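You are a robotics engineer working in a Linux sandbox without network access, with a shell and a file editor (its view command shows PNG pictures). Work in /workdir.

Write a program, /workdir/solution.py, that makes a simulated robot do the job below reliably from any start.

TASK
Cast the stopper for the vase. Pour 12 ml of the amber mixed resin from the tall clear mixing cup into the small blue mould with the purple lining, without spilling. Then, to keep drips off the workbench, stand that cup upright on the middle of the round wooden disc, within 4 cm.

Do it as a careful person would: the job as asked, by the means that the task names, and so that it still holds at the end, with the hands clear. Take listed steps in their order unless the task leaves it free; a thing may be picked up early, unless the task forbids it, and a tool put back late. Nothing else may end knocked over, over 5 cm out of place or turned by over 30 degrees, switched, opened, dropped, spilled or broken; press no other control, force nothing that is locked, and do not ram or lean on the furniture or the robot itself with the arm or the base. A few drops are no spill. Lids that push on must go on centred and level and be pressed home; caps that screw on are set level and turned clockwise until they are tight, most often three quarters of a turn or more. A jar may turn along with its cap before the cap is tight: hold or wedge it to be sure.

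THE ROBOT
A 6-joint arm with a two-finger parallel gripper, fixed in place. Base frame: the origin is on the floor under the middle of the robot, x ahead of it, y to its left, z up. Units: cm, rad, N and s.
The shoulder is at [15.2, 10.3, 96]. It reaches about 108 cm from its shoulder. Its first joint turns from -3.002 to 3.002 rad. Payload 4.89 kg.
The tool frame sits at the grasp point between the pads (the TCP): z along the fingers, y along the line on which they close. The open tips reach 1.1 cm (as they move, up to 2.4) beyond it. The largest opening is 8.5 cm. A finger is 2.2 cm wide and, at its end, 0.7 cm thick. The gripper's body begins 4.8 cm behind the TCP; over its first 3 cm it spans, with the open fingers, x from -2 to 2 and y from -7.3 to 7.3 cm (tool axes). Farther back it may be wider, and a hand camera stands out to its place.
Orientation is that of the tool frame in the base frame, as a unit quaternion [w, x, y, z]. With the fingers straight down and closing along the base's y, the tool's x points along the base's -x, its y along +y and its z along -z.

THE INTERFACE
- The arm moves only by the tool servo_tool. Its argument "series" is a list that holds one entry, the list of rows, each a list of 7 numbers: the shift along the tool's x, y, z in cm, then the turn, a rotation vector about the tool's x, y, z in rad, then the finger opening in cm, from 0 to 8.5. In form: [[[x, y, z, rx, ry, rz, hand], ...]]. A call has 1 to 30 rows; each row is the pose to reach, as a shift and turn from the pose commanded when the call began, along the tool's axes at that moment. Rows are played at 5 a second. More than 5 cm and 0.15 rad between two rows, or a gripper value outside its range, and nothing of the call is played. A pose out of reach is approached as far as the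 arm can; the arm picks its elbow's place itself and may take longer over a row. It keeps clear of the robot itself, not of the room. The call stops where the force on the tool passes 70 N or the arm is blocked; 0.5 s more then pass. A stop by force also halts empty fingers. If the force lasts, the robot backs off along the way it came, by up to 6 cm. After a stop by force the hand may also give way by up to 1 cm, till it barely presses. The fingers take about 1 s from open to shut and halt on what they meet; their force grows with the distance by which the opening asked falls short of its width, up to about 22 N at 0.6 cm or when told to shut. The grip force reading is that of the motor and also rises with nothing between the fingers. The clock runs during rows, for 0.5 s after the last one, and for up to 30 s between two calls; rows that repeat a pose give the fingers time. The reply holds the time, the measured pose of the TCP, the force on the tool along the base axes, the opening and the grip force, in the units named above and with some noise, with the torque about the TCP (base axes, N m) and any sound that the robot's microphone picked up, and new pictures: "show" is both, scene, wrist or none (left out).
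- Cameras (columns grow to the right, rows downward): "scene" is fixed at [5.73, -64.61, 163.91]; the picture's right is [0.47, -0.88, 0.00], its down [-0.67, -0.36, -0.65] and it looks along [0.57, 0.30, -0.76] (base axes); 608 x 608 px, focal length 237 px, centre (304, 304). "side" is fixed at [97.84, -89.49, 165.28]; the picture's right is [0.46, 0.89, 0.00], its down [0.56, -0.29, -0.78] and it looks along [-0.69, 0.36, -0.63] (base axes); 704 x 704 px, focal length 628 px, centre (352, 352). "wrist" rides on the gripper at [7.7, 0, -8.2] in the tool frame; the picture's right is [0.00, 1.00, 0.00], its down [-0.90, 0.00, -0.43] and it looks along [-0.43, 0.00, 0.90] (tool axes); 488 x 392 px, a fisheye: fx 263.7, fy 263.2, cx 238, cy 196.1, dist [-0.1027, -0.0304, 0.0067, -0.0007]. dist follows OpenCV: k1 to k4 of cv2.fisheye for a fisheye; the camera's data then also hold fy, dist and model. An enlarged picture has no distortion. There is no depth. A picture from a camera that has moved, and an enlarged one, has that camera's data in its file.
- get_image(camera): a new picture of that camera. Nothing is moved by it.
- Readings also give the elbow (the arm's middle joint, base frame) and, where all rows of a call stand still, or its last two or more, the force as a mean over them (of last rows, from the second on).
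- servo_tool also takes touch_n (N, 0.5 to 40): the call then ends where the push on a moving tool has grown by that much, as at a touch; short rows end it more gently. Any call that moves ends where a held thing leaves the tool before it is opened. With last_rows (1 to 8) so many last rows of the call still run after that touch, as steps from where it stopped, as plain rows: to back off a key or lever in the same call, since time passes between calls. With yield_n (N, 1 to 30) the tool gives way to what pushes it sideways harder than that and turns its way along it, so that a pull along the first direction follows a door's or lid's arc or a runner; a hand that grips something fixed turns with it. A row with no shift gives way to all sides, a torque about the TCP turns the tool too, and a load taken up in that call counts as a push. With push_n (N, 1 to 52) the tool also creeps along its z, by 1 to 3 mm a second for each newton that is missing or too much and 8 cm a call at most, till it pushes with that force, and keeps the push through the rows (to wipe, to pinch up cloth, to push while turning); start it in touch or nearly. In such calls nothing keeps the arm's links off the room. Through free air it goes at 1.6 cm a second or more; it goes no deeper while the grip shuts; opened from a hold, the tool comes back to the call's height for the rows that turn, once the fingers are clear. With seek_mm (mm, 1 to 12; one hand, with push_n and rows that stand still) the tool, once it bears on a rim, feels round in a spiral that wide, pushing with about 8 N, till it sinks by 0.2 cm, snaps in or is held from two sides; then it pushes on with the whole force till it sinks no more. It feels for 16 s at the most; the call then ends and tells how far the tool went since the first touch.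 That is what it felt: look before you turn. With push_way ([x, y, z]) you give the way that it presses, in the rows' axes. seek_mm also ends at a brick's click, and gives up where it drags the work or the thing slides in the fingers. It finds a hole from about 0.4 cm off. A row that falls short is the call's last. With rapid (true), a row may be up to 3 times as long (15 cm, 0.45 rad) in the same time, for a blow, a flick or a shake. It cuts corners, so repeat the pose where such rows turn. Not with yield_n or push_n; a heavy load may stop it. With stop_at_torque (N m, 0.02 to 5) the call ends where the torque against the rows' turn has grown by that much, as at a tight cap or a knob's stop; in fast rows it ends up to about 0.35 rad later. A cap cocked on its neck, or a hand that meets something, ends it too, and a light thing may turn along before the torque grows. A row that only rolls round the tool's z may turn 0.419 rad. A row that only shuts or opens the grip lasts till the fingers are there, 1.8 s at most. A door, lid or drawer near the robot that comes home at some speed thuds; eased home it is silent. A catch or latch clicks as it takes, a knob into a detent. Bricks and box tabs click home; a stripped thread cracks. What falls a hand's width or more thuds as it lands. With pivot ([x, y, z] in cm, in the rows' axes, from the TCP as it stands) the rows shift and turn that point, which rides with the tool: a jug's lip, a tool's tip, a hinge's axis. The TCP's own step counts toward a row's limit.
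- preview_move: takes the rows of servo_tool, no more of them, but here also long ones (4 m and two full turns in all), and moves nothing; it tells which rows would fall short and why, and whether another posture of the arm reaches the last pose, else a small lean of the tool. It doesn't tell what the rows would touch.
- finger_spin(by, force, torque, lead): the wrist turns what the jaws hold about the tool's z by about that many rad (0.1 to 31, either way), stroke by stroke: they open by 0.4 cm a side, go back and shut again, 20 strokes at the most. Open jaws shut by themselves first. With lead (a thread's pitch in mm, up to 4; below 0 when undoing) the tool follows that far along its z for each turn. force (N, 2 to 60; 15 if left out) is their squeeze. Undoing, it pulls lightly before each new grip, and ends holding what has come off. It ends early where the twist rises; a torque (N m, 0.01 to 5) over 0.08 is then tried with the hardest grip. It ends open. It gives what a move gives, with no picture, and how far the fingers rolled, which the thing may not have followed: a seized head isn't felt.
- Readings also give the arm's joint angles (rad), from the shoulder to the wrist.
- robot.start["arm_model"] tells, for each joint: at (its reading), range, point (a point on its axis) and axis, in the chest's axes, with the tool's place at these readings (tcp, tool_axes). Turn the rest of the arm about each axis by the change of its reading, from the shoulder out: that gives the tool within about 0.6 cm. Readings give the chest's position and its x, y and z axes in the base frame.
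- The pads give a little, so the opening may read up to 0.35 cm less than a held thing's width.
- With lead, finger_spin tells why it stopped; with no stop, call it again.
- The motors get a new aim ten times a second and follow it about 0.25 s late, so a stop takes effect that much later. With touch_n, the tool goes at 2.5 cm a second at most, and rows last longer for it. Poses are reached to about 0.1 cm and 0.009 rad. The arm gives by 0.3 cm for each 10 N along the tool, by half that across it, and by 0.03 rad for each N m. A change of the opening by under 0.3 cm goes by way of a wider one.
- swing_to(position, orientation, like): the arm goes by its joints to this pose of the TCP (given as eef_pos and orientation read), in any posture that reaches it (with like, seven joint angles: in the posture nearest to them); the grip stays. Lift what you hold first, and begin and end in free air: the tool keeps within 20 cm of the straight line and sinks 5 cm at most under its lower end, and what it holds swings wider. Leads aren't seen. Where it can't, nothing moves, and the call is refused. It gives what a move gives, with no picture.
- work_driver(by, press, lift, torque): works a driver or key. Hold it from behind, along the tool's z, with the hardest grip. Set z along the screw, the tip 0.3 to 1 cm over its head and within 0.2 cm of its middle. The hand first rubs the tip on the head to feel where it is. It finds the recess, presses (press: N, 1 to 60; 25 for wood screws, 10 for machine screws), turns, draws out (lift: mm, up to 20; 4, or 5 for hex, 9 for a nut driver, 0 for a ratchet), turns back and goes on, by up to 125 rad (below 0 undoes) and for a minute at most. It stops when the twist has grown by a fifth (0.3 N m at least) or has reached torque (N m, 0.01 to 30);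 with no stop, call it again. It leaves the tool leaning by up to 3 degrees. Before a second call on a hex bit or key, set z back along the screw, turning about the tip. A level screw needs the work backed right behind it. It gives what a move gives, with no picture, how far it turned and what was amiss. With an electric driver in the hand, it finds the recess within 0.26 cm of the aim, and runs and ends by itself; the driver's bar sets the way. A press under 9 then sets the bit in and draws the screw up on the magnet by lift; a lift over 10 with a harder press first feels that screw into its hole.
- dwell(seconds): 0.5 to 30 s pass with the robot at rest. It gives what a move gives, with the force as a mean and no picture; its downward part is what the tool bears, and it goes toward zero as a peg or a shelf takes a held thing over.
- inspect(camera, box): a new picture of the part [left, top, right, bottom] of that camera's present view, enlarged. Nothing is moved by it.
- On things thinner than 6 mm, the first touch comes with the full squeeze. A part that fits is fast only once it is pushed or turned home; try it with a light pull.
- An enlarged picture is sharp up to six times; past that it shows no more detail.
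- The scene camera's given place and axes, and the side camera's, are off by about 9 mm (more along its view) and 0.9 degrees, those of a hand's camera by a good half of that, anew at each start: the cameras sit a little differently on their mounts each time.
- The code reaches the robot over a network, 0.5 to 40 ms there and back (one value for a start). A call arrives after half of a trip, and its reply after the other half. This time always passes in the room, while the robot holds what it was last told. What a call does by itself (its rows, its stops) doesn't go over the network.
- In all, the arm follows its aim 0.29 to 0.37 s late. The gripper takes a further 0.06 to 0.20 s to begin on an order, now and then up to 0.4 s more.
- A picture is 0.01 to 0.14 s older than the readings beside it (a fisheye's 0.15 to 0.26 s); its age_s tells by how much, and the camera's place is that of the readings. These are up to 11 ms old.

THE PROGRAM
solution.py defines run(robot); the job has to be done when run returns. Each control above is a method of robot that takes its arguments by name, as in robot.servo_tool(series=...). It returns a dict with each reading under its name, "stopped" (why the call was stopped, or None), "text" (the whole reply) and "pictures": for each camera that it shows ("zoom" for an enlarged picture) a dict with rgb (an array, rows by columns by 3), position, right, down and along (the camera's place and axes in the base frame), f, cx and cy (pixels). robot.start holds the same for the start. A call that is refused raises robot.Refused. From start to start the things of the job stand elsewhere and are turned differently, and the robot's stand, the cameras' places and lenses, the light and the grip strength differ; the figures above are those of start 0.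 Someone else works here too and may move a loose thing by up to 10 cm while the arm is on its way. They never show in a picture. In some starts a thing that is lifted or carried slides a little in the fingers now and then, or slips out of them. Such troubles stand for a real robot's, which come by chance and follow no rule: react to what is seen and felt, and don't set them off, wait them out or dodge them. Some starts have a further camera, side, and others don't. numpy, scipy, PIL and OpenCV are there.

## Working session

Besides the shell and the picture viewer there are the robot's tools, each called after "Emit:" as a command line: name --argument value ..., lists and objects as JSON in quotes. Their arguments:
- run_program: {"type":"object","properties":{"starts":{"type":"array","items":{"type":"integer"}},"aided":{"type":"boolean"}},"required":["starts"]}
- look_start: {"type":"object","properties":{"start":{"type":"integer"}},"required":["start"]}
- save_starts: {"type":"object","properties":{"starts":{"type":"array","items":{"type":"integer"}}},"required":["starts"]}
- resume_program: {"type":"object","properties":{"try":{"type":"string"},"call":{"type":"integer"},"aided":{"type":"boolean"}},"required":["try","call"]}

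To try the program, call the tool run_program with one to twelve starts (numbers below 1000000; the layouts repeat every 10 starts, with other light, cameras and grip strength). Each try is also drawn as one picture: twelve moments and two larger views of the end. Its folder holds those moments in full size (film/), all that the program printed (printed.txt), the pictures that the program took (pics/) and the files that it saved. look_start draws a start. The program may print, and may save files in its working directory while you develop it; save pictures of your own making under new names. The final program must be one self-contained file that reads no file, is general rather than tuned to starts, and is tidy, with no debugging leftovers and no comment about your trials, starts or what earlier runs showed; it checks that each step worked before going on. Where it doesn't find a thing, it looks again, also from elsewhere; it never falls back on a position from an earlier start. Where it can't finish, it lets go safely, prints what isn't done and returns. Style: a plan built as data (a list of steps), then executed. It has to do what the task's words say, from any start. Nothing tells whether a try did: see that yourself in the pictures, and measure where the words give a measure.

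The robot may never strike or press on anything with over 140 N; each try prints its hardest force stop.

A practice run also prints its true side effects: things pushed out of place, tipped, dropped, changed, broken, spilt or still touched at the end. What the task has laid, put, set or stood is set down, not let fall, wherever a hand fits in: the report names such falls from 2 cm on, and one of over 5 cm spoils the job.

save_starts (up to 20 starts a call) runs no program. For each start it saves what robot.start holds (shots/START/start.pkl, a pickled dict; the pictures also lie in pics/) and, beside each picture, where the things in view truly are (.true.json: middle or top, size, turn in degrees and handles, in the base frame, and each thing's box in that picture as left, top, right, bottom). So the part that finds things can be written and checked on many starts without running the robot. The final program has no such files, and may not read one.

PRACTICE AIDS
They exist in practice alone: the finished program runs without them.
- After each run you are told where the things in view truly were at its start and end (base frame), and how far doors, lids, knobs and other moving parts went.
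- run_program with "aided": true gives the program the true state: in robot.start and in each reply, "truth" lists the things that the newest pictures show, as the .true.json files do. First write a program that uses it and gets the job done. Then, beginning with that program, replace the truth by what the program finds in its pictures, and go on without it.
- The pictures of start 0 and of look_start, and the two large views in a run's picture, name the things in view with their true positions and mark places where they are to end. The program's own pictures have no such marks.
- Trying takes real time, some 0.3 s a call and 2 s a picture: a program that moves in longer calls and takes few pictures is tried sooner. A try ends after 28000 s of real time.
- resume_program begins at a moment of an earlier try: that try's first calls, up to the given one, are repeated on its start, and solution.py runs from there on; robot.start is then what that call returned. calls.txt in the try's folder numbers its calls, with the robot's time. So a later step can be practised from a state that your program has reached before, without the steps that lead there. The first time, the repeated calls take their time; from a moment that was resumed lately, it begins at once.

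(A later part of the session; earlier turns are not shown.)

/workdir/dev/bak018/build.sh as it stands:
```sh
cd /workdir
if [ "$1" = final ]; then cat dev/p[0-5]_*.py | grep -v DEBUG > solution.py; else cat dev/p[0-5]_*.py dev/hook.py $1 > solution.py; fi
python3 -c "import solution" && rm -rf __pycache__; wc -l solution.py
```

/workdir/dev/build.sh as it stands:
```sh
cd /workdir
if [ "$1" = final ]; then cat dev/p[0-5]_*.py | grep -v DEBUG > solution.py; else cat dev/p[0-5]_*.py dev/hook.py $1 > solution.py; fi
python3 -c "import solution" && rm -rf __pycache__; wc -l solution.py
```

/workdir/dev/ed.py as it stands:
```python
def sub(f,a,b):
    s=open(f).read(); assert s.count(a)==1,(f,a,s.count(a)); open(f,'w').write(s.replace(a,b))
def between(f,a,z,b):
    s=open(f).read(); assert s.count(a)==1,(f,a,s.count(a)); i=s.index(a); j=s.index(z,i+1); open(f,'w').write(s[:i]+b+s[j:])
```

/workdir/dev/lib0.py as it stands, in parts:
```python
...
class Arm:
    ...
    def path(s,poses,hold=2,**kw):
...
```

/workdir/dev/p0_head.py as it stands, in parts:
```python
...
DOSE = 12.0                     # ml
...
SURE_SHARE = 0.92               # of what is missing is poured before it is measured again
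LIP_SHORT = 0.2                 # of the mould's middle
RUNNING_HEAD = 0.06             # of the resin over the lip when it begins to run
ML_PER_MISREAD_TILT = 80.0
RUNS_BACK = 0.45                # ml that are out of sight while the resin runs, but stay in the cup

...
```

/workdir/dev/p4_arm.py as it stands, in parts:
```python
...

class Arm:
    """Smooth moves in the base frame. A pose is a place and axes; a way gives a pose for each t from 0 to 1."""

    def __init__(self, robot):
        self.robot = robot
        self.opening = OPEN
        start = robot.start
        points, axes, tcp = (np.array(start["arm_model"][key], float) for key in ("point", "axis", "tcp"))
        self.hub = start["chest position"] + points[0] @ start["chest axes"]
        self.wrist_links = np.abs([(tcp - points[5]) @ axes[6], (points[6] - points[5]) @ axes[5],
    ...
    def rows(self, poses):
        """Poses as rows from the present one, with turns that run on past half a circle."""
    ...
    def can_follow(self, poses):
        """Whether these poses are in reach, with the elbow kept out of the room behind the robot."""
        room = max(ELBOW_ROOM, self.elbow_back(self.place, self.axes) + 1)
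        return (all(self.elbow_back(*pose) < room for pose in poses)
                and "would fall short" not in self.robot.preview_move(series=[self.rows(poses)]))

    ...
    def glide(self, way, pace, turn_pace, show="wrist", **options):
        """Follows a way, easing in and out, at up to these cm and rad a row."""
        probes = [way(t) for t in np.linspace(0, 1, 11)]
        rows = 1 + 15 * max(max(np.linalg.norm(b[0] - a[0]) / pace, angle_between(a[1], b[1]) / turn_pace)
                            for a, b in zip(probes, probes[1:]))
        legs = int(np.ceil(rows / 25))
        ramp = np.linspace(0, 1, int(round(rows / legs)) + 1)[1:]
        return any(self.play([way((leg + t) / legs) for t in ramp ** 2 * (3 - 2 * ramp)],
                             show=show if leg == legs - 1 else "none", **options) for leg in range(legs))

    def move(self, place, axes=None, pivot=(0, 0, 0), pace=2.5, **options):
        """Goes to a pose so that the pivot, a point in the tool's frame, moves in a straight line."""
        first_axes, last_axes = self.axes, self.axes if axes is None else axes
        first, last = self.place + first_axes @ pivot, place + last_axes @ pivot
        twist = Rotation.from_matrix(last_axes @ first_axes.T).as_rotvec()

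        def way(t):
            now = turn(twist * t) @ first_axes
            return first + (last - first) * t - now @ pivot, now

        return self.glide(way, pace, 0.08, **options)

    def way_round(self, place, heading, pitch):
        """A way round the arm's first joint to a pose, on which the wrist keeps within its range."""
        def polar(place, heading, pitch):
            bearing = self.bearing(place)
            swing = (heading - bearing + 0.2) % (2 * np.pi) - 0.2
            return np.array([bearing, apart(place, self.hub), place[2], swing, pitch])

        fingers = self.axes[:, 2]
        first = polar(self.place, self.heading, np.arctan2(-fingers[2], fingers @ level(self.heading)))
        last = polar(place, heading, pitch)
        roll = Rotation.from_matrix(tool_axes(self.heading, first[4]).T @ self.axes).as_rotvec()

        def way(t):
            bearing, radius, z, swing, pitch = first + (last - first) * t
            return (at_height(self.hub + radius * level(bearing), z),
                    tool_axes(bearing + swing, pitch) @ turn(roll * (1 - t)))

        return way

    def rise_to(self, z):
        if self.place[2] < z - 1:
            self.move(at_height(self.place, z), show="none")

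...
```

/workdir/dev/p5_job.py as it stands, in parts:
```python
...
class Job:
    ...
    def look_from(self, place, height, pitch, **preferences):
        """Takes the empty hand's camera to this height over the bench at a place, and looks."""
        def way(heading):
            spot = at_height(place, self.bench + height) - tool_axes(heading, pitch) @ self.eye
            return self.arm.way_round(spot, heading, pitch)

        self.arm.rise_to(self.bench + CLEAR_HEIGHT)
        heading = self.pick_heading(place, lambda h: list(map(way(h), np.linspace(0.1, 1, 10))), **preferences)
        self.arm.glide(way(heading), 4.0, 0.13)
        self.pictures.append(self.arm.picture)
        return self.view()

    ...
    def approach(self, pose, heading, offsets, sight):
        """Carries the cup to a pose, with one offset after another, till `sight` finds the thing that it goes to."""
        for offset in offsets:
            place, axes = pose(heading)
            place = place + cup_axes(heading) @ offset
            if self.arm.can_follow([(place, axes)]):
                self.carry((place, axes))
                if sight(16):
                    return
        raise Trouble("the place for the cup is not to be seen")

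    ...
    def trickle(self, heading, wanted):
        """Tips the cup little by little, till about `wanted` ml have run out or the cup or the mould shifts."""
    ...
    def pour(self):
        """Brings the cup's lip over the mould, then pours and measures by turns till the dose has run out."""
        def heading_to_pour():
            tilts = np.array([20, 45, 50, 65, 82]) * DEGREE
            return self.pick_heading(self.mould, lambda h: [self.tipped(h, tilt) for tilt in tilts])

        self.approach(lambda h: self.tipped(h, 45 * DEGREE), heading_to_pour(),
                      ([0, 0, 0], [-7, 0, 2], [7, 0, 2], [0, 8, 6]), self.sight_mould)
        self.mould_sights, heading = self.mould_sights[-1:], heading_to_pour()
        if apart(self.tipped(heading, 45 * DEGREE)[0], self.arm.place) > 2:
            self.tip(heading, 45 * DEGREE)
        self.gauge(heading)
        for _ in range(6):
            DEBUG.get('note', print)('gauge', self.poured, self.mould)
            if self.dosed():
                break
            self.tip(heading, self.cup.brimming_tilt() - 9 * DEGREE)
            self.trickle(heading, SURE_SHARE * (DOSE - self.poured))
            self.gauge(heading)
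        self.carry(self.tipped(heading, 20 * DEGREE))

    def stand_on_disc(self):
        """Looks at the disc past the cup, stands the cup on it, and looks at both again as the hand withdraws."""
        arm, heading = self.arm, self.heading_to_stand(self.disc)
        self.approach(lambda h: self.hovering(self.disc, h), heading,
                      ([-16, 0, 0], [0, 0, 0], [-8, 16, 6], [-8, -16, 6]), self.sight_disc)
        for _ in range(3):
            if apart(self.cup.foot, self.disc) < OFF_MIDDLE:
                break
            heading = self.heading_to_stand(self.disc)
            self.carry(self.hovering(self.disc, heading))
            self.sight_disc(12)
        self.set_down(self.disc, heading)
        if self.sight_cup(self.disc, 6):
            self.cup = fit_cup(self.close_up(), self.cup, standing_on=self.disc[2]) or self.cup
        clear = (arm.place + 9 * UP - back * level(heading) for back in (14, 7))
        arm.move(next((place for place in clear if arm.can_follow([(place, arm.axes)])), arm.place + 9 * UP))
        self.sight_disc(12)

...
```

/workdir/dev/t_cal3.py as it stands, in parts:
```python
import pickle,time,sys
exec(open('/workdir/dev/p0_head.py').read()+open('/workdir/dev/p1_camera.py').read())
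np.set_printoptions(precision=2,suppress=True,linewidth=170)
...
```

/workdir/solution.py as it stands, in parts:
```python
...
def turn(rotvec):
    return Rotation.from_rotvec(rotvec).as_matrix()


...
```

View /workdir/pics/a.png

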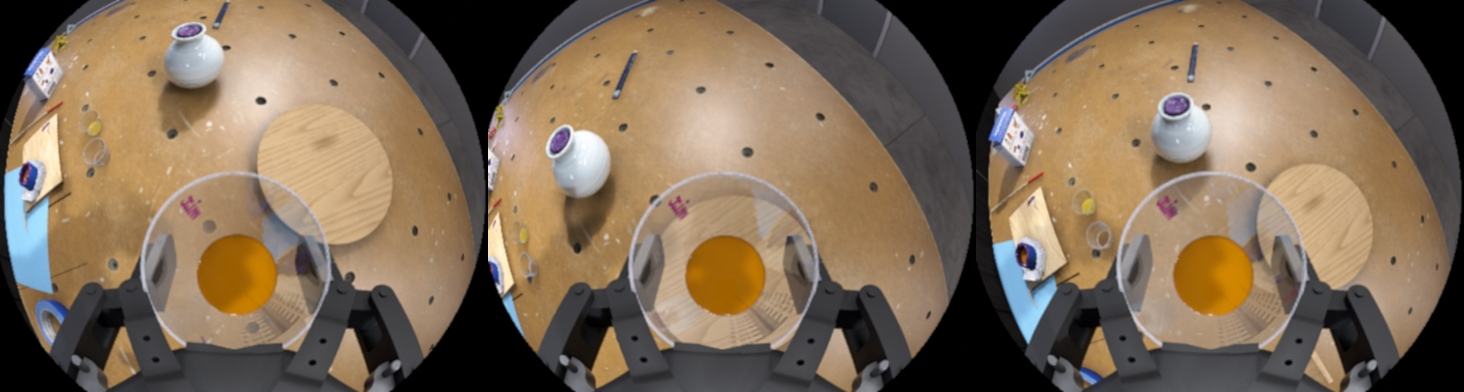

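```bash
cd /workdir && python3 - <<'E'
import sys; sys.path.insert(0,'dev')
from ed import *
a='dev/p4_arm.py'
between(a,"    def move(self, place","    def way_round(",'''    def straight_way(self, place, axes, pivot=(0, 0, 0)):
        """A way to a pose on which the pivot, a point in the tool's frame, moves in a straight line."""
        first_axes = self.axes
        first, last = self.place + first_axes @ pivot, place + axes @ pivot
        twist = Rotation.from_matrix(axes @ first_axes.T).as_rotvec()

        def way(t):
            now = turn(twist * t) @ first_axes
            return first + (last - first) * t - now @ pivot, now

        return way

''')
sub(a,'''    def rise_to(self, z):''','''    def can_move(self, place, axes):
        return self.can_follow(stations(self.straight_way(place, axes)))

    def move(self, place, axes=None, pivot=(0, 0, 0), pace=2.5, **options):
        return self.glide(self.straight_way(place, self.axes if axes is None else axes, pivot), pace, 0.08, **options)

    def rise_to(self, z):''')
sub(a,'''class Arm:
''','''def stations(way):
    """Ten poses along a way."""
    return [way(t) for t in np.linspace(0.1, 1, 10)]


class Arm:
''')
sub(a,"probes = [way(t) for t in np.linspace(0, 1, 11)]","probes = [way(0)] + stations(way)")
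f='dev/p5_job.py'
sub(f,"lambda h: list(map(way(h), np.linspace(0.1, 1, 10)))","lambda h: stations(way(h))")
sub(f,"if self.arm.can_follow([(place, axes)]):","if self.arm.can_move(place, axes):")
sub(f,"if arm.can_follow([(place, arm.axes)]))","if arm.can_move(place, arm.axes))")
sub(f,"([-16, 0, 0], [0, 0, 0], [-8, 16, 6], [-8, -16, 6])","([-14, 12, 0], [-16, 0, 0], [0, 0, 0], [-8, -16, 6])")
sub(f,"self.trickle(heading, SURE_SHARE * (DOSE - self.poured))","self.trickle(heading, max(SURE_SHARE * (DOSE - self.poured), LEAST_POUR))")
f0='dev/p0_head.py'
sub(f0,"LIP_SHORT = 0.2 ","LEAST_POUR = 0.9                # ml that the pictures tell from none\nLIP_SHORT = 0.2 ")
sub(f0,"RUNS_BACK = 0.45 ","RUNS_BACK = 0.6  ")
E
sh dev/build.sh; awk 'length>120 {print FILENAME": "FNR": "length}' dev/p*.py
cp solution.py /tmp/keep.py
cat >> solution.py <<'E'
def run(robot):
    a=Arm(robot)
    row=np.array([-26.42,39.8,-12.75,-0.32,0.32,0.44])
    place=a.place+a.axes@row[:3]; axes=a.axes@turn(row[3:])
    print(place, robot.preview_move(series=[a.rows(stations(a.straight_way(place,axes)))]))
    print(a.can_move(place,axes))
E
```

```text
1164 solution.py
dev/p2_cup.py: 177: 121
dev/p5_job.py: 269: 135
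```

Emit:
resume_program --try "019_start20089" --call 76

```text
start 20089: the program ran to its end; ended at 145 s after 2 calls; force stops 0; side effects: mixing cup is still touched; picture: runs/020_start20089/film.png
truly, at the start (base frame, cm): mixing cup middle [24.1, -56.1, 94.7], turned -9.0 degrees; silicone mould middle [40.3, -39.8, 93.1], turned 0.0 degrees; round table top middle [20.1, -89.1, 90.9], turned -87.0 degrees; resin box lid middle [67.9, -42.4, 104.2], turned to 36.5 degrees (shut 0.0, open 170.0); taped dowel middle [58.2, -36.2, 90.3], turned -97.0 degrees; crumpled cling film middle [39.8, -39.8, 91.8]; plywood offcut middle [44.1, -41.5, 90.6], turned 4.0 degrees; paper towel middle [34.6, -30.6, 89.6], its own corners [[18.3, -38.5, 90.0], [43.6, -46.2, 90.0], [50.9, -22.3, 89.9], [25.8, -19.3, 82.8]], 95% lying open; resin box middle [67.9, -42.3, 96.3], turned -30.0 degrees; wood splint middle [33.4, -34.3, 90.2], turned 4.0 degrees; measuring cup middle [43.2, -56.9, 91.6], turned 150.0 degrees
truly, at the end (base frame, cm): mixing cup middle [35.1, -39.8, 110.1], turned 4.0 degrees; silicone mould middle [40.3, -39.7, 93.1], turned 0.0 degrees; round table top middle [20.1, -89.1, 90.9], turned -87.0 degrees; crumpled cling film middle [39.8, -39.8, 91.8]; wood splint middle [33.4, -34.3, 90.2], turned 4.0 degrees; plywood offcut middle [44.1, -41.5, 90.6], turned 4.0 degrees; paper towel middle [34.6, -30.6, 89.6], its own corners [[18.3, -38.5, 90.0], [43.6, -46.2, 90.0], [50.9, -22.3, 89.9], [25.8, -19.3, 82.8]], 95% lying open; measuring cup middle [36.4, -57.5, 91.6], turned 20.0 degrees; measuring cup middle [43.2, -56.9, 91.6], turned 150.0 degrees; taped dowel middle [58.2, -36.2, 90.3], turned -97.0 degrees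; masking tape middle [11.7, -37.0, 91.7], turned 10.0 degrees; resin box lid middle [67.9, -42.4, 104.2], turned to 36.5 degrees (shut 0.0, open 170.0); resin box middle [67.9, -42.3, 96.3], turned -30.0 degrees; putty plug middle [44.5, -77.1, 100.7], turned 0.0 degrees; bottle cap middle [-0.5, -57.4, 101.5], turned 40.0 degrees; vase middle [44.5, -77.1, 96.0], turned 0.0 degrees
truly, parts that move: resin box lid turns from 0 (shut) to 170 (open) degrees: 36.5 at the start, 36.5 to 36.5 on the way, 36.5 at the end
[  6.86035581 -79.91969554 111.64761912] {'stopped': None, 'text': 'every row is in reach', 'every row is in reach': '', 'pictures': {}}
True
```

```bash
cd /workdir && cp /tmp/keep.py solution.py && python3 - <<'E'
import pickle,numpy as np,glob
J=[];B=[]
for f in sorted(glob.glob('runs/*/log.pkl')):
    try: L=pickle.load(open(f,'rb'))
    except Exception as e: continue
    L=L['log'] if isinstance(L,dict) else L
    for i,e in enumerate(L):
        o=e[-1]
        if not isinstance(o,dict): continue
        if "robot's body" in o.get('text',''):
            print(f[5:-8],i,e[0],o.get('joint angles'),o.get('elbow'),o.get('eef_pos'))
        if 'joint angles' in o and o['joint angles'][0]<-1.85: J.append((*o['joint angles'][:2],o['joint angles'][3],f[5:-8],i,o['elbow']))
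J.sort()
print(len(J))
for j in J[:40]: print(j)
E
```

```text
007_start20 9 servo_tool [-2.005, -0.04, 0.0, 1.958, 1.85, 0.686, 1.485] [7.29, 1.04, 138.26] [16.59, -53.5, 109.1]
007_start23 9 servo_tool [-2.0, 0.005, 0.0, 1.923, 1.868, 0.679, 1.492] [6.49, -0.45, 138.1] [16.11, -55.25, 109.02]
009_start20 9 servo_tool [-1.876, -0.323, 0.0, 2.297, 2.534, 0.99, 2.424] [10.69, 12.54, 136.06] [18.95, -47.86, 109.07]
009_start23 9 servo_tool [-1.864, -0.284, 0.0, 2.281, 2.566, 1.002, 2.443] [9.99, 11.26, 136.86] [18.86, -48.97, 108.91]
011_start24 78 preview_move None None None
011_start24 89 preview_move None None None
011_start24 99 preview_move None None None
014_start31 63 servo_tool [-1.906, 0.394, 0.0, 1.281, 1.812, 0.806, 1.752] [1.27, -15.41, 135.32] [12.27, -73.73, 115.16]
015_start34 10 preview_move None None None
015_start34 11 preview_move None None None
015_start34 12 preview_move None None None
015_start34 14 servo_tool [-1.773, -0.11, 0.0, 1.408, 1.038, 1.211, 0.927] [7.66, 4.32, 137.99] [20.04, -40.57, 124.32]
015_start34 17 preview_move None None None
015_start34 18 preview_move None None None
015_start34 19 preview_move None None None
015_start34 20 preview_move None None None
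015_start34 21 preview_move None None None
015_start34 22 preview_move None None None
015_start34 23 preview_move None None None
015_start34 24 preview_move None None None
015_start34 25 preview_move None None None
015_start34 26 preview_move None None None
015_start34 29 servo_tool [-2.0, 0.009, 0.0, 1.641, 1.756, 1.435, 2.248] [6.38, -0.86, 138.73] [-0.42, -54.2, 112.59]
015_start41 57 preview_move None None None
015_start41 68 servo_tool [-1.902, 0.389, 0.0, 1.297, 1.843, 0.803, 1.777] [1.51, -15.44, 135.32] [12.49, -73.82, 115.1]
017_start60 70 preview_move None None None
018_start2071 99 servo_tool [-1.911, 0.414, 0.0, 1.309, 1.822, 0.757, 1.751] [0.88, -16.29, 134.88] [12.67, -73.91, 113.38]
018_start8077 131 preview_move None None None
019_start12081 78 preview_move None None None
019_start20089 80 servo_tool [-1.895, 0.358, 0.0, 1.389, 1.841, 0.857, 1.688] [1.89, -14.43, 135.66] [12.97, -71.07, 111.69]
019_start20089 81 servo_tool [-1.895, 0.358, 0.0, 1.389, 1.841, 0.857, 1.686] [1.89, -14.43, 135.66] [12.99, -71.06, 111.69]
019_start20089 83 preview_move None None None
019_start2071 98 preview_move None None None
69
(-2.075, 0.897, 0.204, '014_start33', 0, [-9.63, -29.47, 122.5])
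(-2.039, 0.876, 0.246, '018_start2071', 0, [-8.12, -29.3, 123.27])
(-2.039, 0.876, 0.246, '019_start2071', 0, [-8.12, -29.3, 123.27])
(-2.033, 0.874, 0.25, '005_start24', 0, [-7.9, -29.57, 123.09])
(-2.033, 0.874, 0.25, '011_start24', 0, [-7.9, -29.57, 123.09])
(-2.033, 0.874, 0.25, '013_start24', 0, [-7.9, -29.57, 123.09])
(-2.005, -0.04, 1.958, '007_start20', 9, [7.29, 1.04, 138.26])
(-2.0, 0.005, 1.923, '007_start23', 9, [6.49, -0.45, 138.1])
(-2.0, 0.009, 1.641, '015_start34', 29, [6.38, -0.86, 138.73])
(-1.998, 0.145, 1.372, '015_start46', 0, [4.11, -6.06, 137.99])
(-1.993, -0.054, 1.405, '018_start1070', 0, [7.62, 1.82, 138.51])
(-1.969, 0.843, 0.309, '017_start60', 0, [-5.6, -29.76, 124.09])
(-1.953, 0.232, 1.909, '011_start24', 115, [2.97, -9.21, 137.24])
(-1.95, 0.234, 1.899, '011_start24', 122, [2.92, -9.36, 137.45])
(-1.939, 0.216, 1.89, '011_start24', 108, [3.41, -8.84, 137.54])
(-1.932, 0.199, 1.866, '011_start24', 98, [3.92, -7.94, 137.73])
(-1.93, 0.204, 1.862, '011_start24', 88, [3.55, -8.19, 137.51])
(-1.93, 0.845, 0.586, '018_start8077', 145, [-4.69, -29.73, 124.16])
(-1.929, -0.019, 1.48, '014_start30', 0, [6.99, 0.49, 138.51])
(-1.927, 0.826, 0.34, '019_start12081', 0, [-3.96, -29.45, 124.75])
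(-1.923, 0.597, 0.984, '019_start20089', 97, [-1.48, -22.81, 131.21])
(-1.922, 0.199, 1.831, '011_start24', 77, [3.93, -8.17, 137.86])
(-1.922, 0.616, 0.972, '019_start18087', 94, [-1.9, -23.21, 130.65])
(-1.92, 0.466, 1.318, '013_start29', 67, [0.09, -18.07, 133.77])
(-1.911, 0.414, 1.309, '018_start2071', 99, [0.88, -16.29, 134.88])
(-1.909, 0.283, 1.497, '019_start2071', 110, [2.71, -11.55, 136.64])
(-1.906, 0.394, 1.281, '014_start31', 63, [1.27, -15.41, 135.32])
(-1.904, 0.45, 1.3, '019_start18087', 83, [0.52, -17.7, 134.53])
(-1.904, 0.45, 1.3, '019_start18087', 84, [0.52, -17.7, 134.53])
(-1.902, 0.389, 1.297, '015_start41', 68, [1.51, -15.44, 135.32])
(-1.899, 0.489, 1.189, '013_start29', 76, [0.27, -18.99, 133.52])
(-1.897, 0.468, 1.199, '019_start8077', 97, [0.18, -18.41, 133.88])
(-1.897, 0.489, 1.178, '018_start10079', 89, [0.21, -18.83, 133.52])
(-1.895, 0.358, 1.389, '019_start20089', 80, [1.89, -14.43, 135.66])
(-1.895, 0.358, 1.389, '019_start20089', 81, [1.89, -14.43, 135.66])
(-1.892, 0.597, 1.075, '019_start14083', 82, [-0.88, -22.85, 131.19])
(-1.89, 0.48, 1.183, '015_start49', 64, [0.36, -18.75, 133.9])
(-1.888, 0.286, 1.464, '019_start12081', 93, [2.68, -11.71, 136.67])
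(-1.887, 0.115, 1.791, '005_start21', 15, [4.92, -4.63, 138.07])
(-1.887, 0.284, 1.468, '017_start61', 82, [3.16, -11.61, 136.99])
```

```bash
cd /workdir && ls runs/019_start20089/film | head -30; python3 -c "
import pickle
s=pickle.load(open('shots/9/start.pkl','rb')); print(s['arm_model']); print({k:(v['position']) for k,v in s['pictures'].items()})"
```

```text
00_0s.png
01_13s.png
02_35s.png
03_48s.png
04_65s.png
05_78s.png
06_98s.png
07_110s.png
08_129s.png
09_146s.png
10_174s.png
11_184s.png
{'at': [-1.68372, -0.1789, 0.0, 1.54915, 1.37026, 1.57097, -1.68372], 'range': [[-2.96706, 2.96706], [-1.65806, 1.95477], [0.0, 0.0], [0.03491, 2.86234], [-1.15192, 4.76475], [-2.96706, 2.96706], [-3.05433, 3.05433]], 'point': [[6.0, 0.0, 0.0], [19.71, -1.56, 0.0], [19.71, -1.56, 0.0], [7.55, 7.44, 41.82], [3.22, -30.73, 49.63], [15.84, -32.16, 49.63], [14.71, -42.1, 39.63]], 'axis': [[0.0, 0.0, 1.0], [0.9936, -0.1127, 0.0], [0.0, 0.0, 0.0], [0.9936, -0.1127, 0.0], [-0.9936, 0.1127, 0.0], [0.1127, 0.9936, -0.0001], [-0.0001, 0.0, -1.0]], 'slides': [False, False, False, False, False, False, False], 'tcp': [14.71, -42.1, 25.43], 'tool_axes': [[-1.0, 0.0001, 0.0001], [0.0001, 1.0, 0.0], [-0.0001, 0.0, -1.0]]}
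{'scene': array([ 39.57, -64.84, 163.69]), 'wrist': array([  7.08, -42.08, 129.59]), 'side': array([ 97.13, -84.63, 163.37])}
```

```bash
cd /workdir && sh dev/build.sh
```

```text
1164 solution.py
```

Emit:
run_program --starts '[21090,22091,23092,24093,25094,26095,27096,28097,29098,30099,31101,32109]'

```text
start 21090: the program ran to its end; ended at 181 s after 95 calls; force stops 0; side effects: none; picture: runs/021_start21090/film.png
truly, at the start (base frame, cm): mixing cup middle [24.9, -56.7, 94.7], turned 121.0 degrees; silicone mould middle [50.3, -39.8, 93.1], turned 0.0 degrees; round table top middle [31.2, -82.6, 90.9], turned 44.0 degrees; bottle cap middle [9.5, -57.4, 101.5], turned 40.0 degrees; bottle cap middle [5.6, -62.8, 101.5], turned 40.0 degrees; hardener bottle middle [9.5, -57.4, 96.0], turned 40.0 degrees; resin bottle middle [5.6, -62.8, 96.0], turned 40.0 degrees; screwdriver middle [11.4, -39.9, 91.5], turned -40.0 degrees; masking tape middle [21.7, -37.0, 91.7], turned 10.0 degrees; putty scrap middle [15.0, -62.9, 90.1], turned 0.0 degrees; sheathing tape middle [-9.9, -44.8, 93.0], turned 58.0 degrees; stirring stick middle [7.0, -77.0, 90.1], turned 0.0 degrees
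truly, at the end (base frame, cm): mixing cup middle [31.3, -82.7, 96.5], turned 110.0 degrees; silicone mould middle [50.3, -39.7, 93.1], turned 0.0 degrees; round table top middle [31.2, -82.6, 90.9], turned 44.0 degrees; bottle cap middle [5.6, -62.8, 101.5], turned 40.0 degrees; bottle cap middle [9.5, -57.4, 101.5], turned 40.0 degrees; resin bottle middle [5.6, -62.8, 96.0], turned 40.0 degrees; stirring stick middle [7.0, -77.0, 90.1], turned 0.0 degrees; putty scrap middle [15.0, -62.9, 90.1], turned 0.0 degrees; hardener bottle middle [9.5, -57.4, 96.0], turned 40.0 degrees; putty plug middle [54.4, -77.1, 100.7], turned 0.0 degrees; measuring cup middle [46.4, -57.5, 91.6], turned 20.0 degrees; vase middle [54.4, -77.1, 96.0], turned 0.0 degrees; masking tape middle [21.7, -37.0, 91.7], turned 10.0 degrees
truly, parts that move: resin box lid turns from 0 (shut) to 170 (open) degrees: 36.5 at the start, 36.5 to 36.5 on the way, 36.5 at the end
Poured 12.6 ml; the cup stands 0.1 cm from the disc's middle.

start 22091: the program ran to its end; ended at 176 s after 91 calls; force stops 0; side effects: none; picture: runs/021_start22091/film.png
truly, at the start (base frame, cm): mixing cup middle [28.3, -53.0, 94.7], turned -17.0 degrees; silicone mould middle [45.3, -39.8, 93.1], turned 0.0 degrees; round table top middle [24.7, -79.9, 90.9], turned -26.0 degrees; bottle cap middle [0.6, -62.8, 101.5], turned 40.0 degrees; bottle cap middle [4.5, -57.4, 101.5], turned 40.0 degrees; resin bottle middle [0.6, -62.8, 96.0], turned 40.0 degrees; hardener bottle middle [4.5, -57.4, 96.0], turned 40.0 degrees; sheathing tape middle [-14.9, -44.8, 93.0], turned 58.0 degrees; screwdriver middle [6.4, -39.9, 91.5], turned -40.0 degrees; stirring stick middle [2.0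, -77.0, 90.1], turned 0.0 degrees; masking tape middle [16.7, -37.0, 91.7], turned 10.0 degrees; pot lid middle [-44.0, -55.0, 95.9], turned 0.0 degrees; mixing cup middle [-29.0, -87.0, 94.7], turned 40.0 degrees
truly, at the end (base frame, cm): mixing cup middle [24.8, -79.8, 96.5], turned -68.0 degrees; silicone mould middle [45.3, -39.7, 93.1], turned 0.0 degrees; round table top middle [24.7, -79.9, 90.9], turned -26.0 degrees; bottle cap middle [0.6, -62.8, 101.5], turned 40.0 degrees; bottle cap middle [4.5, -57.4, 101.5], turned 40.0 degrees; resin bottle middle [0.6, -62.8, 96.0], turned 40.0 degrees; hardener bottle middle [4.5, -57.4, 96.0], turned 40.0 degrees; stirring stick middle [2.0, -77.0, 90.1], turned 0.0 degrees; measuring cup middle [41.4, -57.5, 91.6], turned 20.0 degrees; putty plug middle [49.5, -77.1, 100.7], turned 0.0 degrees; masking tape middle [16.7, -37.0, 91.7], turned 10.0 degrees; vase middle [49.5, -77.1, 96.0], turned 0.0 degrees; sheathing tape middle [-14.9, -44.8, 93.0], turned 58.0 degrees; screwdriver middle [6.4, -39.9, 91.5], turned -40.0 degrees; measuring cup middle [48.2, -56.9, 91.6], turned 150.0 degrees
truly, parts that move: resin box lid turns from 0 (shut) to 170 (open) degrees: 36.5 at the start, 36.5 to 36.5 on the way, 36.5 at the end
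Poured 12.2 ml; the cup stands 0.0 cm from the disc's middle.

start 23092: the program ran to its end; ended at 172 s after 91 calls; force stops 0; side effects: none; picture: runs/021_start23092/film.png
truly, at the start (base frame, cm): mixing cup middle [73.1, 29.3, 94.7], turned -40.0 degrees; silicone mould middle [44.8, 45.3, 93.1], turned 90.0 degrees; round table top middle [98.7, 12.0, 90.9], turned 144.0 degrees; paper towel middle [35.6, 39.6, 89.6], its own corners [[43.5, 23.3, 90.0], [51.2, 48.6, 90.0], [27.3, 55.9, 89.9], [24.3, 30.8, 82.8]], 95% lying open; wood splint middle [39.3, 38.4, 90.2], turned 94.0 degrees; masking tape middle [42.0, 16.7, 91.7], turned 100.0 degrees; crumpled cling film middle [44.8, 44.8, 91.8]
truly, at the end (base frame, cm): mixing cup middle [98.3, 11.7, 96.5], turned -76.0 degrees; silicone mould middle [44.7, 45.3, 93.1], turned 90.0 degrees; round table top middle [98.7, 12.0, 90.9], turned 144.0 degrees; bottle cap middle [67.8, 0.6, 101.5], turned 130.0 degrees; stirring stick middle [82.0, 2.0, 90.1], turned 90.0 degrees; resin bottle middle [67.8, 0.6, 96.0], turned 130.0 degrees; bottle cap middle [62.4, 4.5, 101.5], turned 130.0 degrees; hardener bottle middle [62.4, 4.5, 96.0], turned 130.0 degrees; putty scrap middle [67.9, 10.0, 90.1], turned 90.0 degrees; mixing cup middle [92.0, -29.0, 94.7], turned 130.0 degrees
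truly, parts that move: resin box lid turns from 0 (shut) to 170 (open) degrees: 36.5 at the start, 36.5 to 36.5 on the way, 36.5 at the end
Poured 12.9 ml; the cup stands 0.6 cm from the disc's middle.

start 24093: the program ran to its end; ended at 184 s after 97 calls; force stops 0; side effects: none; picture: runs/021_start24093/film.png
truly, at the start (base frame, cm): mixing cup middle [25.5, -59.0, 94.7], turned -7.0 degrees; silicone mould middle [45.3, -39.8, 93.1], turned 0.0 degrees; round table top middle [25.7, -88.4, 90.9], turned 123.0 degrees; bottle cap middle [4.5, -57.4, 101.5], turned 40.0 degrees; bottle cap middle [0.6, -62.8, 101.5], turned 40.0 degrees; hardener bottle middle [4.5, -57.4, 96.0], turned 40.0 degrees; resin bottle middle [0.6, -62.8, 96.0], turned 40.0 degrees; putty scrap middle [10.0, -62.9, 90.1], turned 0.0 degrees; masking tape middle [16.7, -37.0, 91.7], turned 10.0 degrees; screwdriver middle [6.4, -39.9, 91.5], turned -40.0 degrees; measuring cup middle [41.4, -57.5, 91.6], turned 20.0 degrees; stirring stick middle [2.0, -77.0, 90.1], turned 0.0 degrees
truly, at the end (base frame, cm): mixing cup middle [25.7, -88.7, 96.5], turned -23.0 degrees; silicone mould middle [45.3, -39.7, 93.1], turned 0.0 degrees; round table top middle [25.7, -88.4, 90.9], turned 123.0 degrees; bottle cap middle [0.6, -62.8, 101.5], turned 40.0 degrees; bottle cap middle [4.5, -57.4, 101.5], turned 40.0 degrees; stirring stick middle [2.0, -77.0, 90.1], turned 0.0 degrees; resin bottle middle [0.6, -62.8, 96.0], turned 40.0 degrees; putty scrap middle [10.0, -62.9, 90.1], turned 0.0 degrees; hardener bottle middle [4.5, -57.4, 96.0], turned 40.0 degrees; putty plug middle [49.5, -77.1, 100.7], turned 0.0 degrees; vase middle [49.5, -77.1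, 96.0], turned 0.0 degrees; measuring cup middle [41.4, -57.5, 91.6], turned 20.0 degrees
truly, parts that move: resin box lid turns from 0 (shut) to 170 (open) degrees: 36.5 at the start, 36.5 to 36.5 on the way, 36.5 at the end
Poured 12.3 ml; the cup stands 0.3 cm from the disc's middle.

start 25094: the program ran to its end; ended at 166 s after 88 calls; force stops 0; side effects: none; picture: runs/021_start25094/film.png
truly, at the start (base frame, cm): mixing cup middle [21.7, -59.2, 94.7], turned -106.0 degrees; silicone mould middle [45.3, -39.8, 93.1], turned 0.0 degrees; round table top middle [26.9, -80.5, 90.9], turned -54.0 degrees; bottle cap middle [4.5, -57.4, 101.5], turned 40.0 degrees; bottle cap middle [0.6, -62.8, 101.5], turned 40.0 degrees; hardener bottle middle [4.5, -57.4, 96.0], turned 40.0 degrees; resin bottle middle [0.6, -62.8, 96.0], turned 40.0 degrees; masking tape middle [16.7, -37.0, 91.7], turned 10.0 degrees; putty scrap middle [10.0, -62.9, 90.1], turned 0.0 degrees; screwdriver middle [6.4, -39.9, 91.5], turned -40.0 degrees; sheathing tape middle [-14.9, -44.8, 93.0], turned 58.0 degrees
truly, at the end (base frame, cm): mixing cup middle [26.9, -80.4, 96.5], turned -117.0 degrees; silicone mould middle [45.3, -39.7, 93.1], turned 0.0 degrees; round table top middle [26.9, -80.5, 90.9], turned -54.0 degrees; bottle cap middle [0.6, -62.8, 101.5], turned 40.0 degrees; bottle cap middle [4.5, -57.4, 101.5], turned 40.0 degrees; resin bottle middle [0.6, -62.8, 96.0], turned 40.0 degrees; hardener bottle middle [4.5, -57.4, 96.0], turned 40.0 degrees; putty scrap middle [10.0, -62.9, 90.1], turned 0.0 degrees; stirring stick middle [2.0, -77.0, 90.1], turned 0.0 degrees; putty plug middle [49.5, -77.1, 100.7], turned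 0.0 degrees; measuring cup middle [41.4, -57.5, 91.6], turned 20.0 degrees; vase middle [49.5, -77.1, 96.0], turned 0.0 degrees; masking tape middle [16.7, -37.0, 91.7], turned 10.0 degrees; measuring cup middle [48.2, -56.9, 91.6], turned 150.0 degrees
truly, parts that move: resin box lid turns from 0 (shut) to 170 (open) degrees: 36.5 at the start, 36.5 to 36.5 on the way, 36.5 at the end
Poured 12.1 ml; the cup stands 0.1 cm from the disc's middle.

start 26095: the program ran to its end; ended at 181 s after 93 calls; force stops 0; side effects: none; picture: runs/021_start26095/film.png
truly, at the start (base frame, cm): mixing cup middle [64.1, 28.1, 94.7], turned -116.0 degrees; silicone mould middle [44.7, 45.4, 93.1], turned 90.0 degrees; round table top middle [95.2, 10.7, 90.9], turned -172.0 degrees; sheathing tape middle [49.8, -14.9, 93.0], turned 148.0 degrees; bottle cap middle [62.4, 4.6, 101.5], turned 130.0 degrees; bottle cap middle [67.8, 0.7, 101.5], turned 130.0 degrees; hardener bottle middle [62.4, 4.6, 96.0], turned 130.0 degrees; resin bottle middle [67.8, 0.7, 96.0], turned 130.0 degrees; screwdriver middle [44.9, 6.4, 91.5], turned 50.0 degrees; pot lid middle [60.0, -44.0, 95.9], turned 90.0 degrees; tape measure middle [38.0, -43.0, 93.3], turned 110.0 degrees; bead pot middle [60.0, -44.0, 93.1], turned 90.0 degrees
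truly, at the end (base frame, cm): mixing cup middle [95.1, 11.0, 96.5], turned -132.0 degrees; silicone mould middle [44.7, 45.4, 93.1], turned 90.0 degrees; round table top middle [95.2, 10.7, 90.9], turned -172.0 degrees; bottle cap middle [67.8, 0.7, 101.5], turned 130.0 degrees; stirring stick middle [82.0, 2.0, 90.1], turned 90.0 degrees; resin bottle middle [67.8, 0.7, 96.0], turned 130.0 degrees; bottle cap middle [62.4, 4.6, 101.5], turned 130.0 degrees; hardener bottle middle [62.4, 4.6, 96.0], turned 130.0 degrees; mixing cup middle [92.0, -29.0, 94.7], turned 130.0 degrees; mixing cup middle [87.0, -40.0, 94.7], turned 160.0 degrees
truly, parts that move: resin box lid turns from 0 (shut) to 170 (open) degrees: 36.5 at the start, 36.5 to 36.5 on the way, 36.5 at the end
Poured 12.0 ml; the cup stands 0.1 cm from the disc's middle.

start 27096: the program ran to its end; ended at 184 s after 99 calls; force stops 0; side effects: none; picture: runs/021_start27096/film.png
truly, at the start (base frame, cm): mixing cup middle [33.5, -54.1, 94.7], turned 103.0 degrees; silicone mould middle [50.3, -39.8, 93.1], turned 0.0 degrees; round table top middle [29.8, -81.6, 90.9], turned 54.0 degrees; bottle cap middle [5.6, -62.8, 101.5], turned 40.0 degrees; bottle cap middle [9.5, -57.4, 101.5], turned 40.0 degrees; resin bottle middle [5.6, -62.8, 96.0], turned 40.0 degrees; hardener bottle middle [9.5, -57.4, 96.0], turned 40.0 degrees; sheathing tape middle [-9.9, -44.8, 93.0], turned 58.0 degrees; putty scrap middle [15.0, -62.9, 90.1], turned 0.0 degrees; screwdriver middle [11.4, -39.9, 91.5], turned -40.0 degrees; stirring stick middle [7.0, -77.0, 90.1], turned 0.0 degrees; pot lid middle [-39.0, -55.0, 95.9], turned 0.0 degrees; masking tape middle [21.7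, -37.0, 91.7], turned 10.0 degrees; bead pot middle [-39.0, -55.0, 93.1], turned 0.0 degrees; mixing cup middle [-24.0, -87.0, 94.7], turned 40.0 degrees
truly, at the end (base frame, cm): mixing cup middle [29.9, -81.7, 96.5], turned 63.0 degrees; silicone mould middle [50.3, -39.7, 93.1], turned 0.0 degrees; round table top middle [29.8, -81.6, 90.9], turned 54.0 degrees; bottle cap middle [5.6, -62.8, 101.5], turned 40.0 degrees; bottle cap middle [9.5, -57.4, 101.5], turned 40.0 degrees; resin bottle middle [5.6, -62.8, 96.0], turned 40.0 degrees; hardener bottle middle [9.5, -57.4, 96.0], turned 40.0 degrees; putty scrap middle [15.0, -62.9, 90.1], turned 0.0 degrees; stirring stick middle [7.0, -77.0, 90.1], turned 0.0 degrees; putty plug middle [54.5, -77.1, 100.7], turned 0.0 degrees; measuring cup middle [46.4, -57.5, 91.6], turned 20.0 degrees; vase middle [54.5, -77.1, 96.0], turned 0.0 degrees; masking tape middle [21.7, -37.0, 91.7], turned 10.0 degrees
truly, parts that move: resin box lid turns from 0 (shut) to 170 (open) degrees: 36.5 at the start, 36.5 to 36.5 on the way, 36.5 at the end
Poured 12.2 ml; the cup stands 0.2 cm from the disc's middle.

start 28097: the program ran to its end; ended at 174 s after 93 calls; force stops 0; side effects: none; picture: runs/021_start28097/film.png
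truly, at the start (base frame, cm): mixing cup middle [29.9, -53.4, 94.7], turned 103.0 degrees; silicone mould middle [45.3, -39.8, 93.1], turned 0.0 degrees; round table top middle [26.8, -83.1, 90.9], turned 144.0 degrees; masking tape middle [16.7, -37.0, 91.7], turned 10.0 degrees; wood splint middle [38.4, -34.3, 90.2], turned 4.0 degrees; paper towel middle [39.6, -30.6, 89.6], its own corners [[23.3, -38.5, 90.0], [48.6, -46.2, 90.0], [55.9, -22.3, 89.9], [30.8, -19.3, 82.8]], 95% lying open; crumpled cling film middle [44.8, -39.8, 91.8]
truly, at the end (base frame, cm): mixing cup middle [26.9, -83.1, 96.5], turned 52.0 degrees; silicone mould middle [45.3, -39.7, 93.1], turned 0.0 degrees; round table top middle [26.8, -83.1, 90.9], turned 144.0 degrees; bottle cap middle [0.6, -62.8, 101.5], turned 40.0 degrees; bottle cap middle [4.5, -57.4, 101.5], turned 40.0 degrees; resin bottle middle [0.6, -62.8, 96.0], turned 40.0 degrees; putty scrap middle [10.0, -62.9, 90.1], turned 0.0 degrees; stirring stick middle [2.0, -77.0, 90.1], turned 0.0 degrees; hardener bottle middle [4.5, -57.4, 96.0], turned 40.0 degrees; putty plug middle [49.5, -77.1, 100.7], turned 0.0 degrees; measuring cup middle [41.4, -57.5, 91.6], turned 20.0 degrees; vase middle [49.5, -77.1, 96.0], turned 0.0 degrees; measuring cup middle [48.2, -56.9, 91.6], turned 150.0 degrees; masking tape middle [16.7, -37.0, 91.7], turned 10.0 degrees
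truly, parts that move: resin box lid turns from 0 (shut) to 170 (open) degrees: 36.5 at the start, 36.5 to 36.5 on the way, 36.5 at the end
Poured 11.9 ml; the cup stands 0.0 cm from the disc's middle.

start 29098: the program ran to its end; ended at 137 s after 67 calls; force stops 0; side effects: none; picture: runs/021_start29098/film.png
truly, at the start (base frame, cm): mixing cup middle [71.0, 25.6, 94.7], turned 41.0 degrees; silicone mould middle [44.7, 45.4, 93.1], turned 90.0 degrees; round table top middle [99.9, 14.6, 90.9], turned 12.0 degrees; sheathing tape middle [49.8, -14.9, 93.0], turned 148.0 degrees; bottle cap middle [62.4, 4.6, 101.5], turned 130.0 degrees; bottle cap middle [67.8, 0.7, 101.5], turned 130.0 degrees; screwdriver middle [44.9, 6.4, 91.5], turned 50.0 degrees; hardener bottle middle [62.4, 4.6, 96.0], turned 130.0 degrees; resin bottle middle [67.8, 0.7, 96.0], turned 130.0 degrees
truly, at the end (base frame, cm): mixing cup middle [99.9, 14.7, 96.5], turned 27.0 degrees; silicone mould middle [44.7, 45.4, 93.1], turned 90.0 degrees; round table top middle [99.9, 14.6, 90.9], turned 12.0 degrees; stirring stick middle [82.0, 2.0, 90.1], turned 90.0 degrees; bottle cap middle [67.8, 0.7, 101.5], turned 130.0 degrees; resin bottle middle [67.8, 0.7, 96.0], turned 130.0 degrees; bottle cap middle [62.4, 4.6, 101.5], turned 130.0 degrees; hardener bottle middle [62.4, 4.6, 96.0], turned 130.0 degrees; mixing cup middle [92.0, -29.0, 94.7], turned 130.0 degrees
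truly, parts that move: resin box lid turns from 0 (shut) to 170 (open) degrees: 36.5 at the start, 36.5 to 36.5 on the way, 36.5 at the end
Poured 12.0 ml; the cup stands 0.1 cm from the disc's middle.

start 30099: the program ran to its end; ended at 187 s after 98 calls; force stops 0; side effects: none; picture: runs/021_start30099/film.png
truly, at the start (base frame, cm): mixing cup middle [24.1, -56.1, 94.7], turned -9.0 degrees; silicone mould middle [40.3, -39.8, 93.1], turned 0.0 degrees; round table top middle [20.1, -89.1, 90.9], turned -87.0 degrees; bottle cap middle [-0.5, -57.4, 101.5], turned 40.0 degrees; masking tape middle [11.7, -37.0, 91.7], turned 10.0 degrees; bottle cap middle [-4.4, -62.8, 101.5], turned 40.0 degrees; hardener bottle middle [-0.5, -57.4, 96.0], turned 40.0 degrees; resin bottle middle [-4.4, -62.8, 96.0], turned 40.0 degrees; screwdriver middle [1.4, -39.9, 91.5], turned -40.0 degrees; putty scrap middle [5.0, -62.9, 90.1], turned 0.0 degrees; wood splint middle [33.4, -34.3, 90.2], turned 4.0 degrees; measuring cup middle [36.4, -57.5, 91.6], turned 20.0 degrees; crumpled cling film middle [39.8, -39.8, 91.8]; paper towel middle [34.6, -30.6, 89.6], its own corners [[18.3, -38.5, 90.0], [43.6, -46.2, 90.0], [50.9, -22.3, 89.9], [25.8, -19.3, 82.8]], 95% lying open; sheathing tape middle [-19.9, -44.8, 93.0], turned 58.0 degrees; plywood offcut middle [44.1, -41.5, 90.6], turned 4.0 degrees
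truly, at the end (base frame, cm): mixing cup middle [20.0, -89.1, 96.5], turned -47.0 degrees; silicone mould middle [40.3, -39.7, 93.1], turned 0.0 degrees; round table top middle [20.1, -89.1, 90.9], turned -87.0 degrees; bottle cap middle [-4.4, -62.8, 101.5], turned 40.0 degrees; bottle cap middle [-0.5, -57.4, 101.5], turned 40.0 degrees; stirring stick middle [-3.0, -77.0, 90.1], turned 0.0 degrees; resin bottle middle [-4.4, -62.8, 96.0], turned 40.0 degrees; putty scrap middle [5.0, -62.9, 90.1], turned 0.0 degrees; hardener bottle middle [-0.5, -57.4, 96.0], turned 40.0 degrees; putty plug middle [44.5, -77.1, 100.7], turned 0.0 degrees; vase middle [44.5, -77.1, 96.0], turned 0.0 degrees; measuring cup middle [36.4, -57.5, 91.6], turned 20.0 degrees
truly, parts that move: resin box lid turns from 0 (shut) to 170 (open) degrees: 36.5 at the start, 36.5 to 36.5 on the way, 36.5 at the end
Poured 11.6 ml; the cup stands 0.2 cm from the disc's middle.

start 31101: the program ran to its end; ended at 172 s after 91 calls; force stops 0; side effects: none; picture: runs/021_start31101/film.png
truly, at the start (base frame, cm): mixing cup middle [28.3, -53.0, 94.7], turned -17.0 degrees; silicone mould middle [45.3, -39.8, 93.1], turned 0.0 degrees; round table top middle [24.7, -79.9, 90.9], turned -26.0 degrees; bottle cap middle [4.5, -57.4, 101.5], turned 40.0 degrees; masking tape middle [16.7, -37.0, 91.7], turned 10.0 degrees; hardener bottle middle [4.5, -57.4, 96.0], turned 40.0 degrees; bottle cap middle [0.6, -62.8, 101.5], turned 40.0 degrees; wood splint middle [38.4, -34.3, 90.2], turned 4.0 degrees; crumpled cling film middle [44.8, -39.8, 91.8]; screwdriver middle [6.4, -39.9, 91.5], turned -40.0 degrees; paper towel middle [39.6, -30.6, 89.6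], its own corners [[23.3, -38.5, 90.0], [48.6, -46.2, 90.0], [55.9, -22.3, 89.9], [30.8, -19.3, 82.8]], 95% lying open; measuring cup middle [41.4, -57.5, 91.6], turned 20.0 degrees; resin bottle middle [0.6, -62.8, 96.0], turned 40.0 degrees; putty scrap middle [10.0, -62.9, 90.1], turned 0.0 degrees; plywood offcut middle [49.1, -41.5, 90.6], turned 4.0 degrees; measuring cup middle [48.2, -56.9, 91.6], turned 150.0 degrees
truly, at the end (base frame, cm): mixing cup middle [24.8, -79.8, 96.5], turned -67.0 degrees; silicone mould middle [45.3, -39.7, 93.1], turned 0.0 degrees; round table top middle [24.7, -79.9, 90.9], turned -26.0 degrees; bottle cap middle [0.6, -62.8, 101.5], turned 40.0 degrees; bottle cap middle [4.5, -57.4, 101.5], turned 40.0 degrees; resin bottle middle [0.6, -62.8, 96.0], turned 40.0 degrees; hardener bottle middle [4.5, -57.4, 96.0], turned 40.0 degrees; putty scrap middle [10.0, -62.9, 90.1], turned 0.0 degrees; stirring stick middle [2.0, -77.0, 90.1], turned 0.0 degrees; putty plug middle [49.5, -77.1, 100.7], turned 0.0 degrees; measuring cup middle [41.4, -57.5, 91.6], turned 20.0 degrees; vase middle [49.5, -77.1, 96.0], turned 0.0 degrees; masking tape middle [16.7, -37.0, 91.7], turned 10.0 degrees; measuring cup middle [48.2, -56.9, 91.6], turned 150.0 degrees; sheathing tape middle [-14.9, -44.8, 93.0], turned 58.0 degrees
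truly, parts that move: resin box lid turns from 0 (shut) to 170 (open) degrees: 36.5 at the start, 36.5 to 36.5 on the way, 36.5 at the end
Poured 12.3 ml; the cup stands 0.1 cm from the disc's middle.

start 32109: the program ran to its end; ended at 173 s after 92 calls; force stops 0; side effects: none; picture: runs/021_start32109/film.png
truly, at the start (base frame, cm): mixing cup middle [24.1, -56.1, 94.7], turned -9.0 degrees; silicone mould middle [40.3, -39.8, 93.1], turned 0.0 degrees; round table top middle [20.1, -89.1, 90.9], turned -87.0 degrees; paper towel middle [34.6, -30.6, 89.6], its own corners [[18.3, -38.5, 90.0], [43.6, -46.2, 90.0], [50.9, -22.3, 89.9], [25.8, -19.3, 82.8]], 95% lying open; crumpled cling film middle [39.8, -39.8, 91.8]; wood splint middle [33.4, -34.3, 90.2], turned 4.0 degrees; resin box lid middle [67.9, -42.4, 104.2], turned to 36.5 degrees (shut 0.0, open 170.0); plywood offcut middle [44.1, -41.5, 90.6], turned 4.0 degrees; taped dowel middle [58.2, -36.2, 90.3], turned -97.0 degrees; resin box middle [67.9, -42.3, 96.3], turned -30.0 degrees
truly, at the end (base frame, cm): mixing cup middle [20.1, -89.0, 96.5], turned -61.0 degrees; silicone mould middle [40.3, -39.7, 93.1], turned 0.0 degrees; round table top middle [20.1, -89.1, 90.9], turned -87.0 degrees; bottle cap middle [-4.4, -62.8, 101.5], turned 40.0 degrees; bottle cap middle [-0.5, -57.4, 101.5], turned 40.0 degrees; stirring stick middle [-3.0, -77.0, 90.1], turned 0.0 degrees; resin bottle middle [-4.4, -62.8, 96.0], turned 40.0 degrees; putty scrap middle [5.0, -62.9, 90.1], turned 0.0 degrees; hardener bottle middle [-0.5, -57.4, 96.0], turned 40.0 degrees; putty plug middle [44.5, -77.1, 100.7], turned 0.0 degrees; vase middle [44.5, -77.1, 96.0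], turned 0.0 degrees; measuring cup middle [36.4, -57.5, 91.6], turned 20.0 degrees
truly, parts that move: resin box lid turns from 0 (shut) to 170 (open) degrees: 36.5 at the start, 36.5 to 36.5 on the way, 36.5 at the end
Poured 11.6 ml; the cup stands 0.1 cm from the disc's middle.
```

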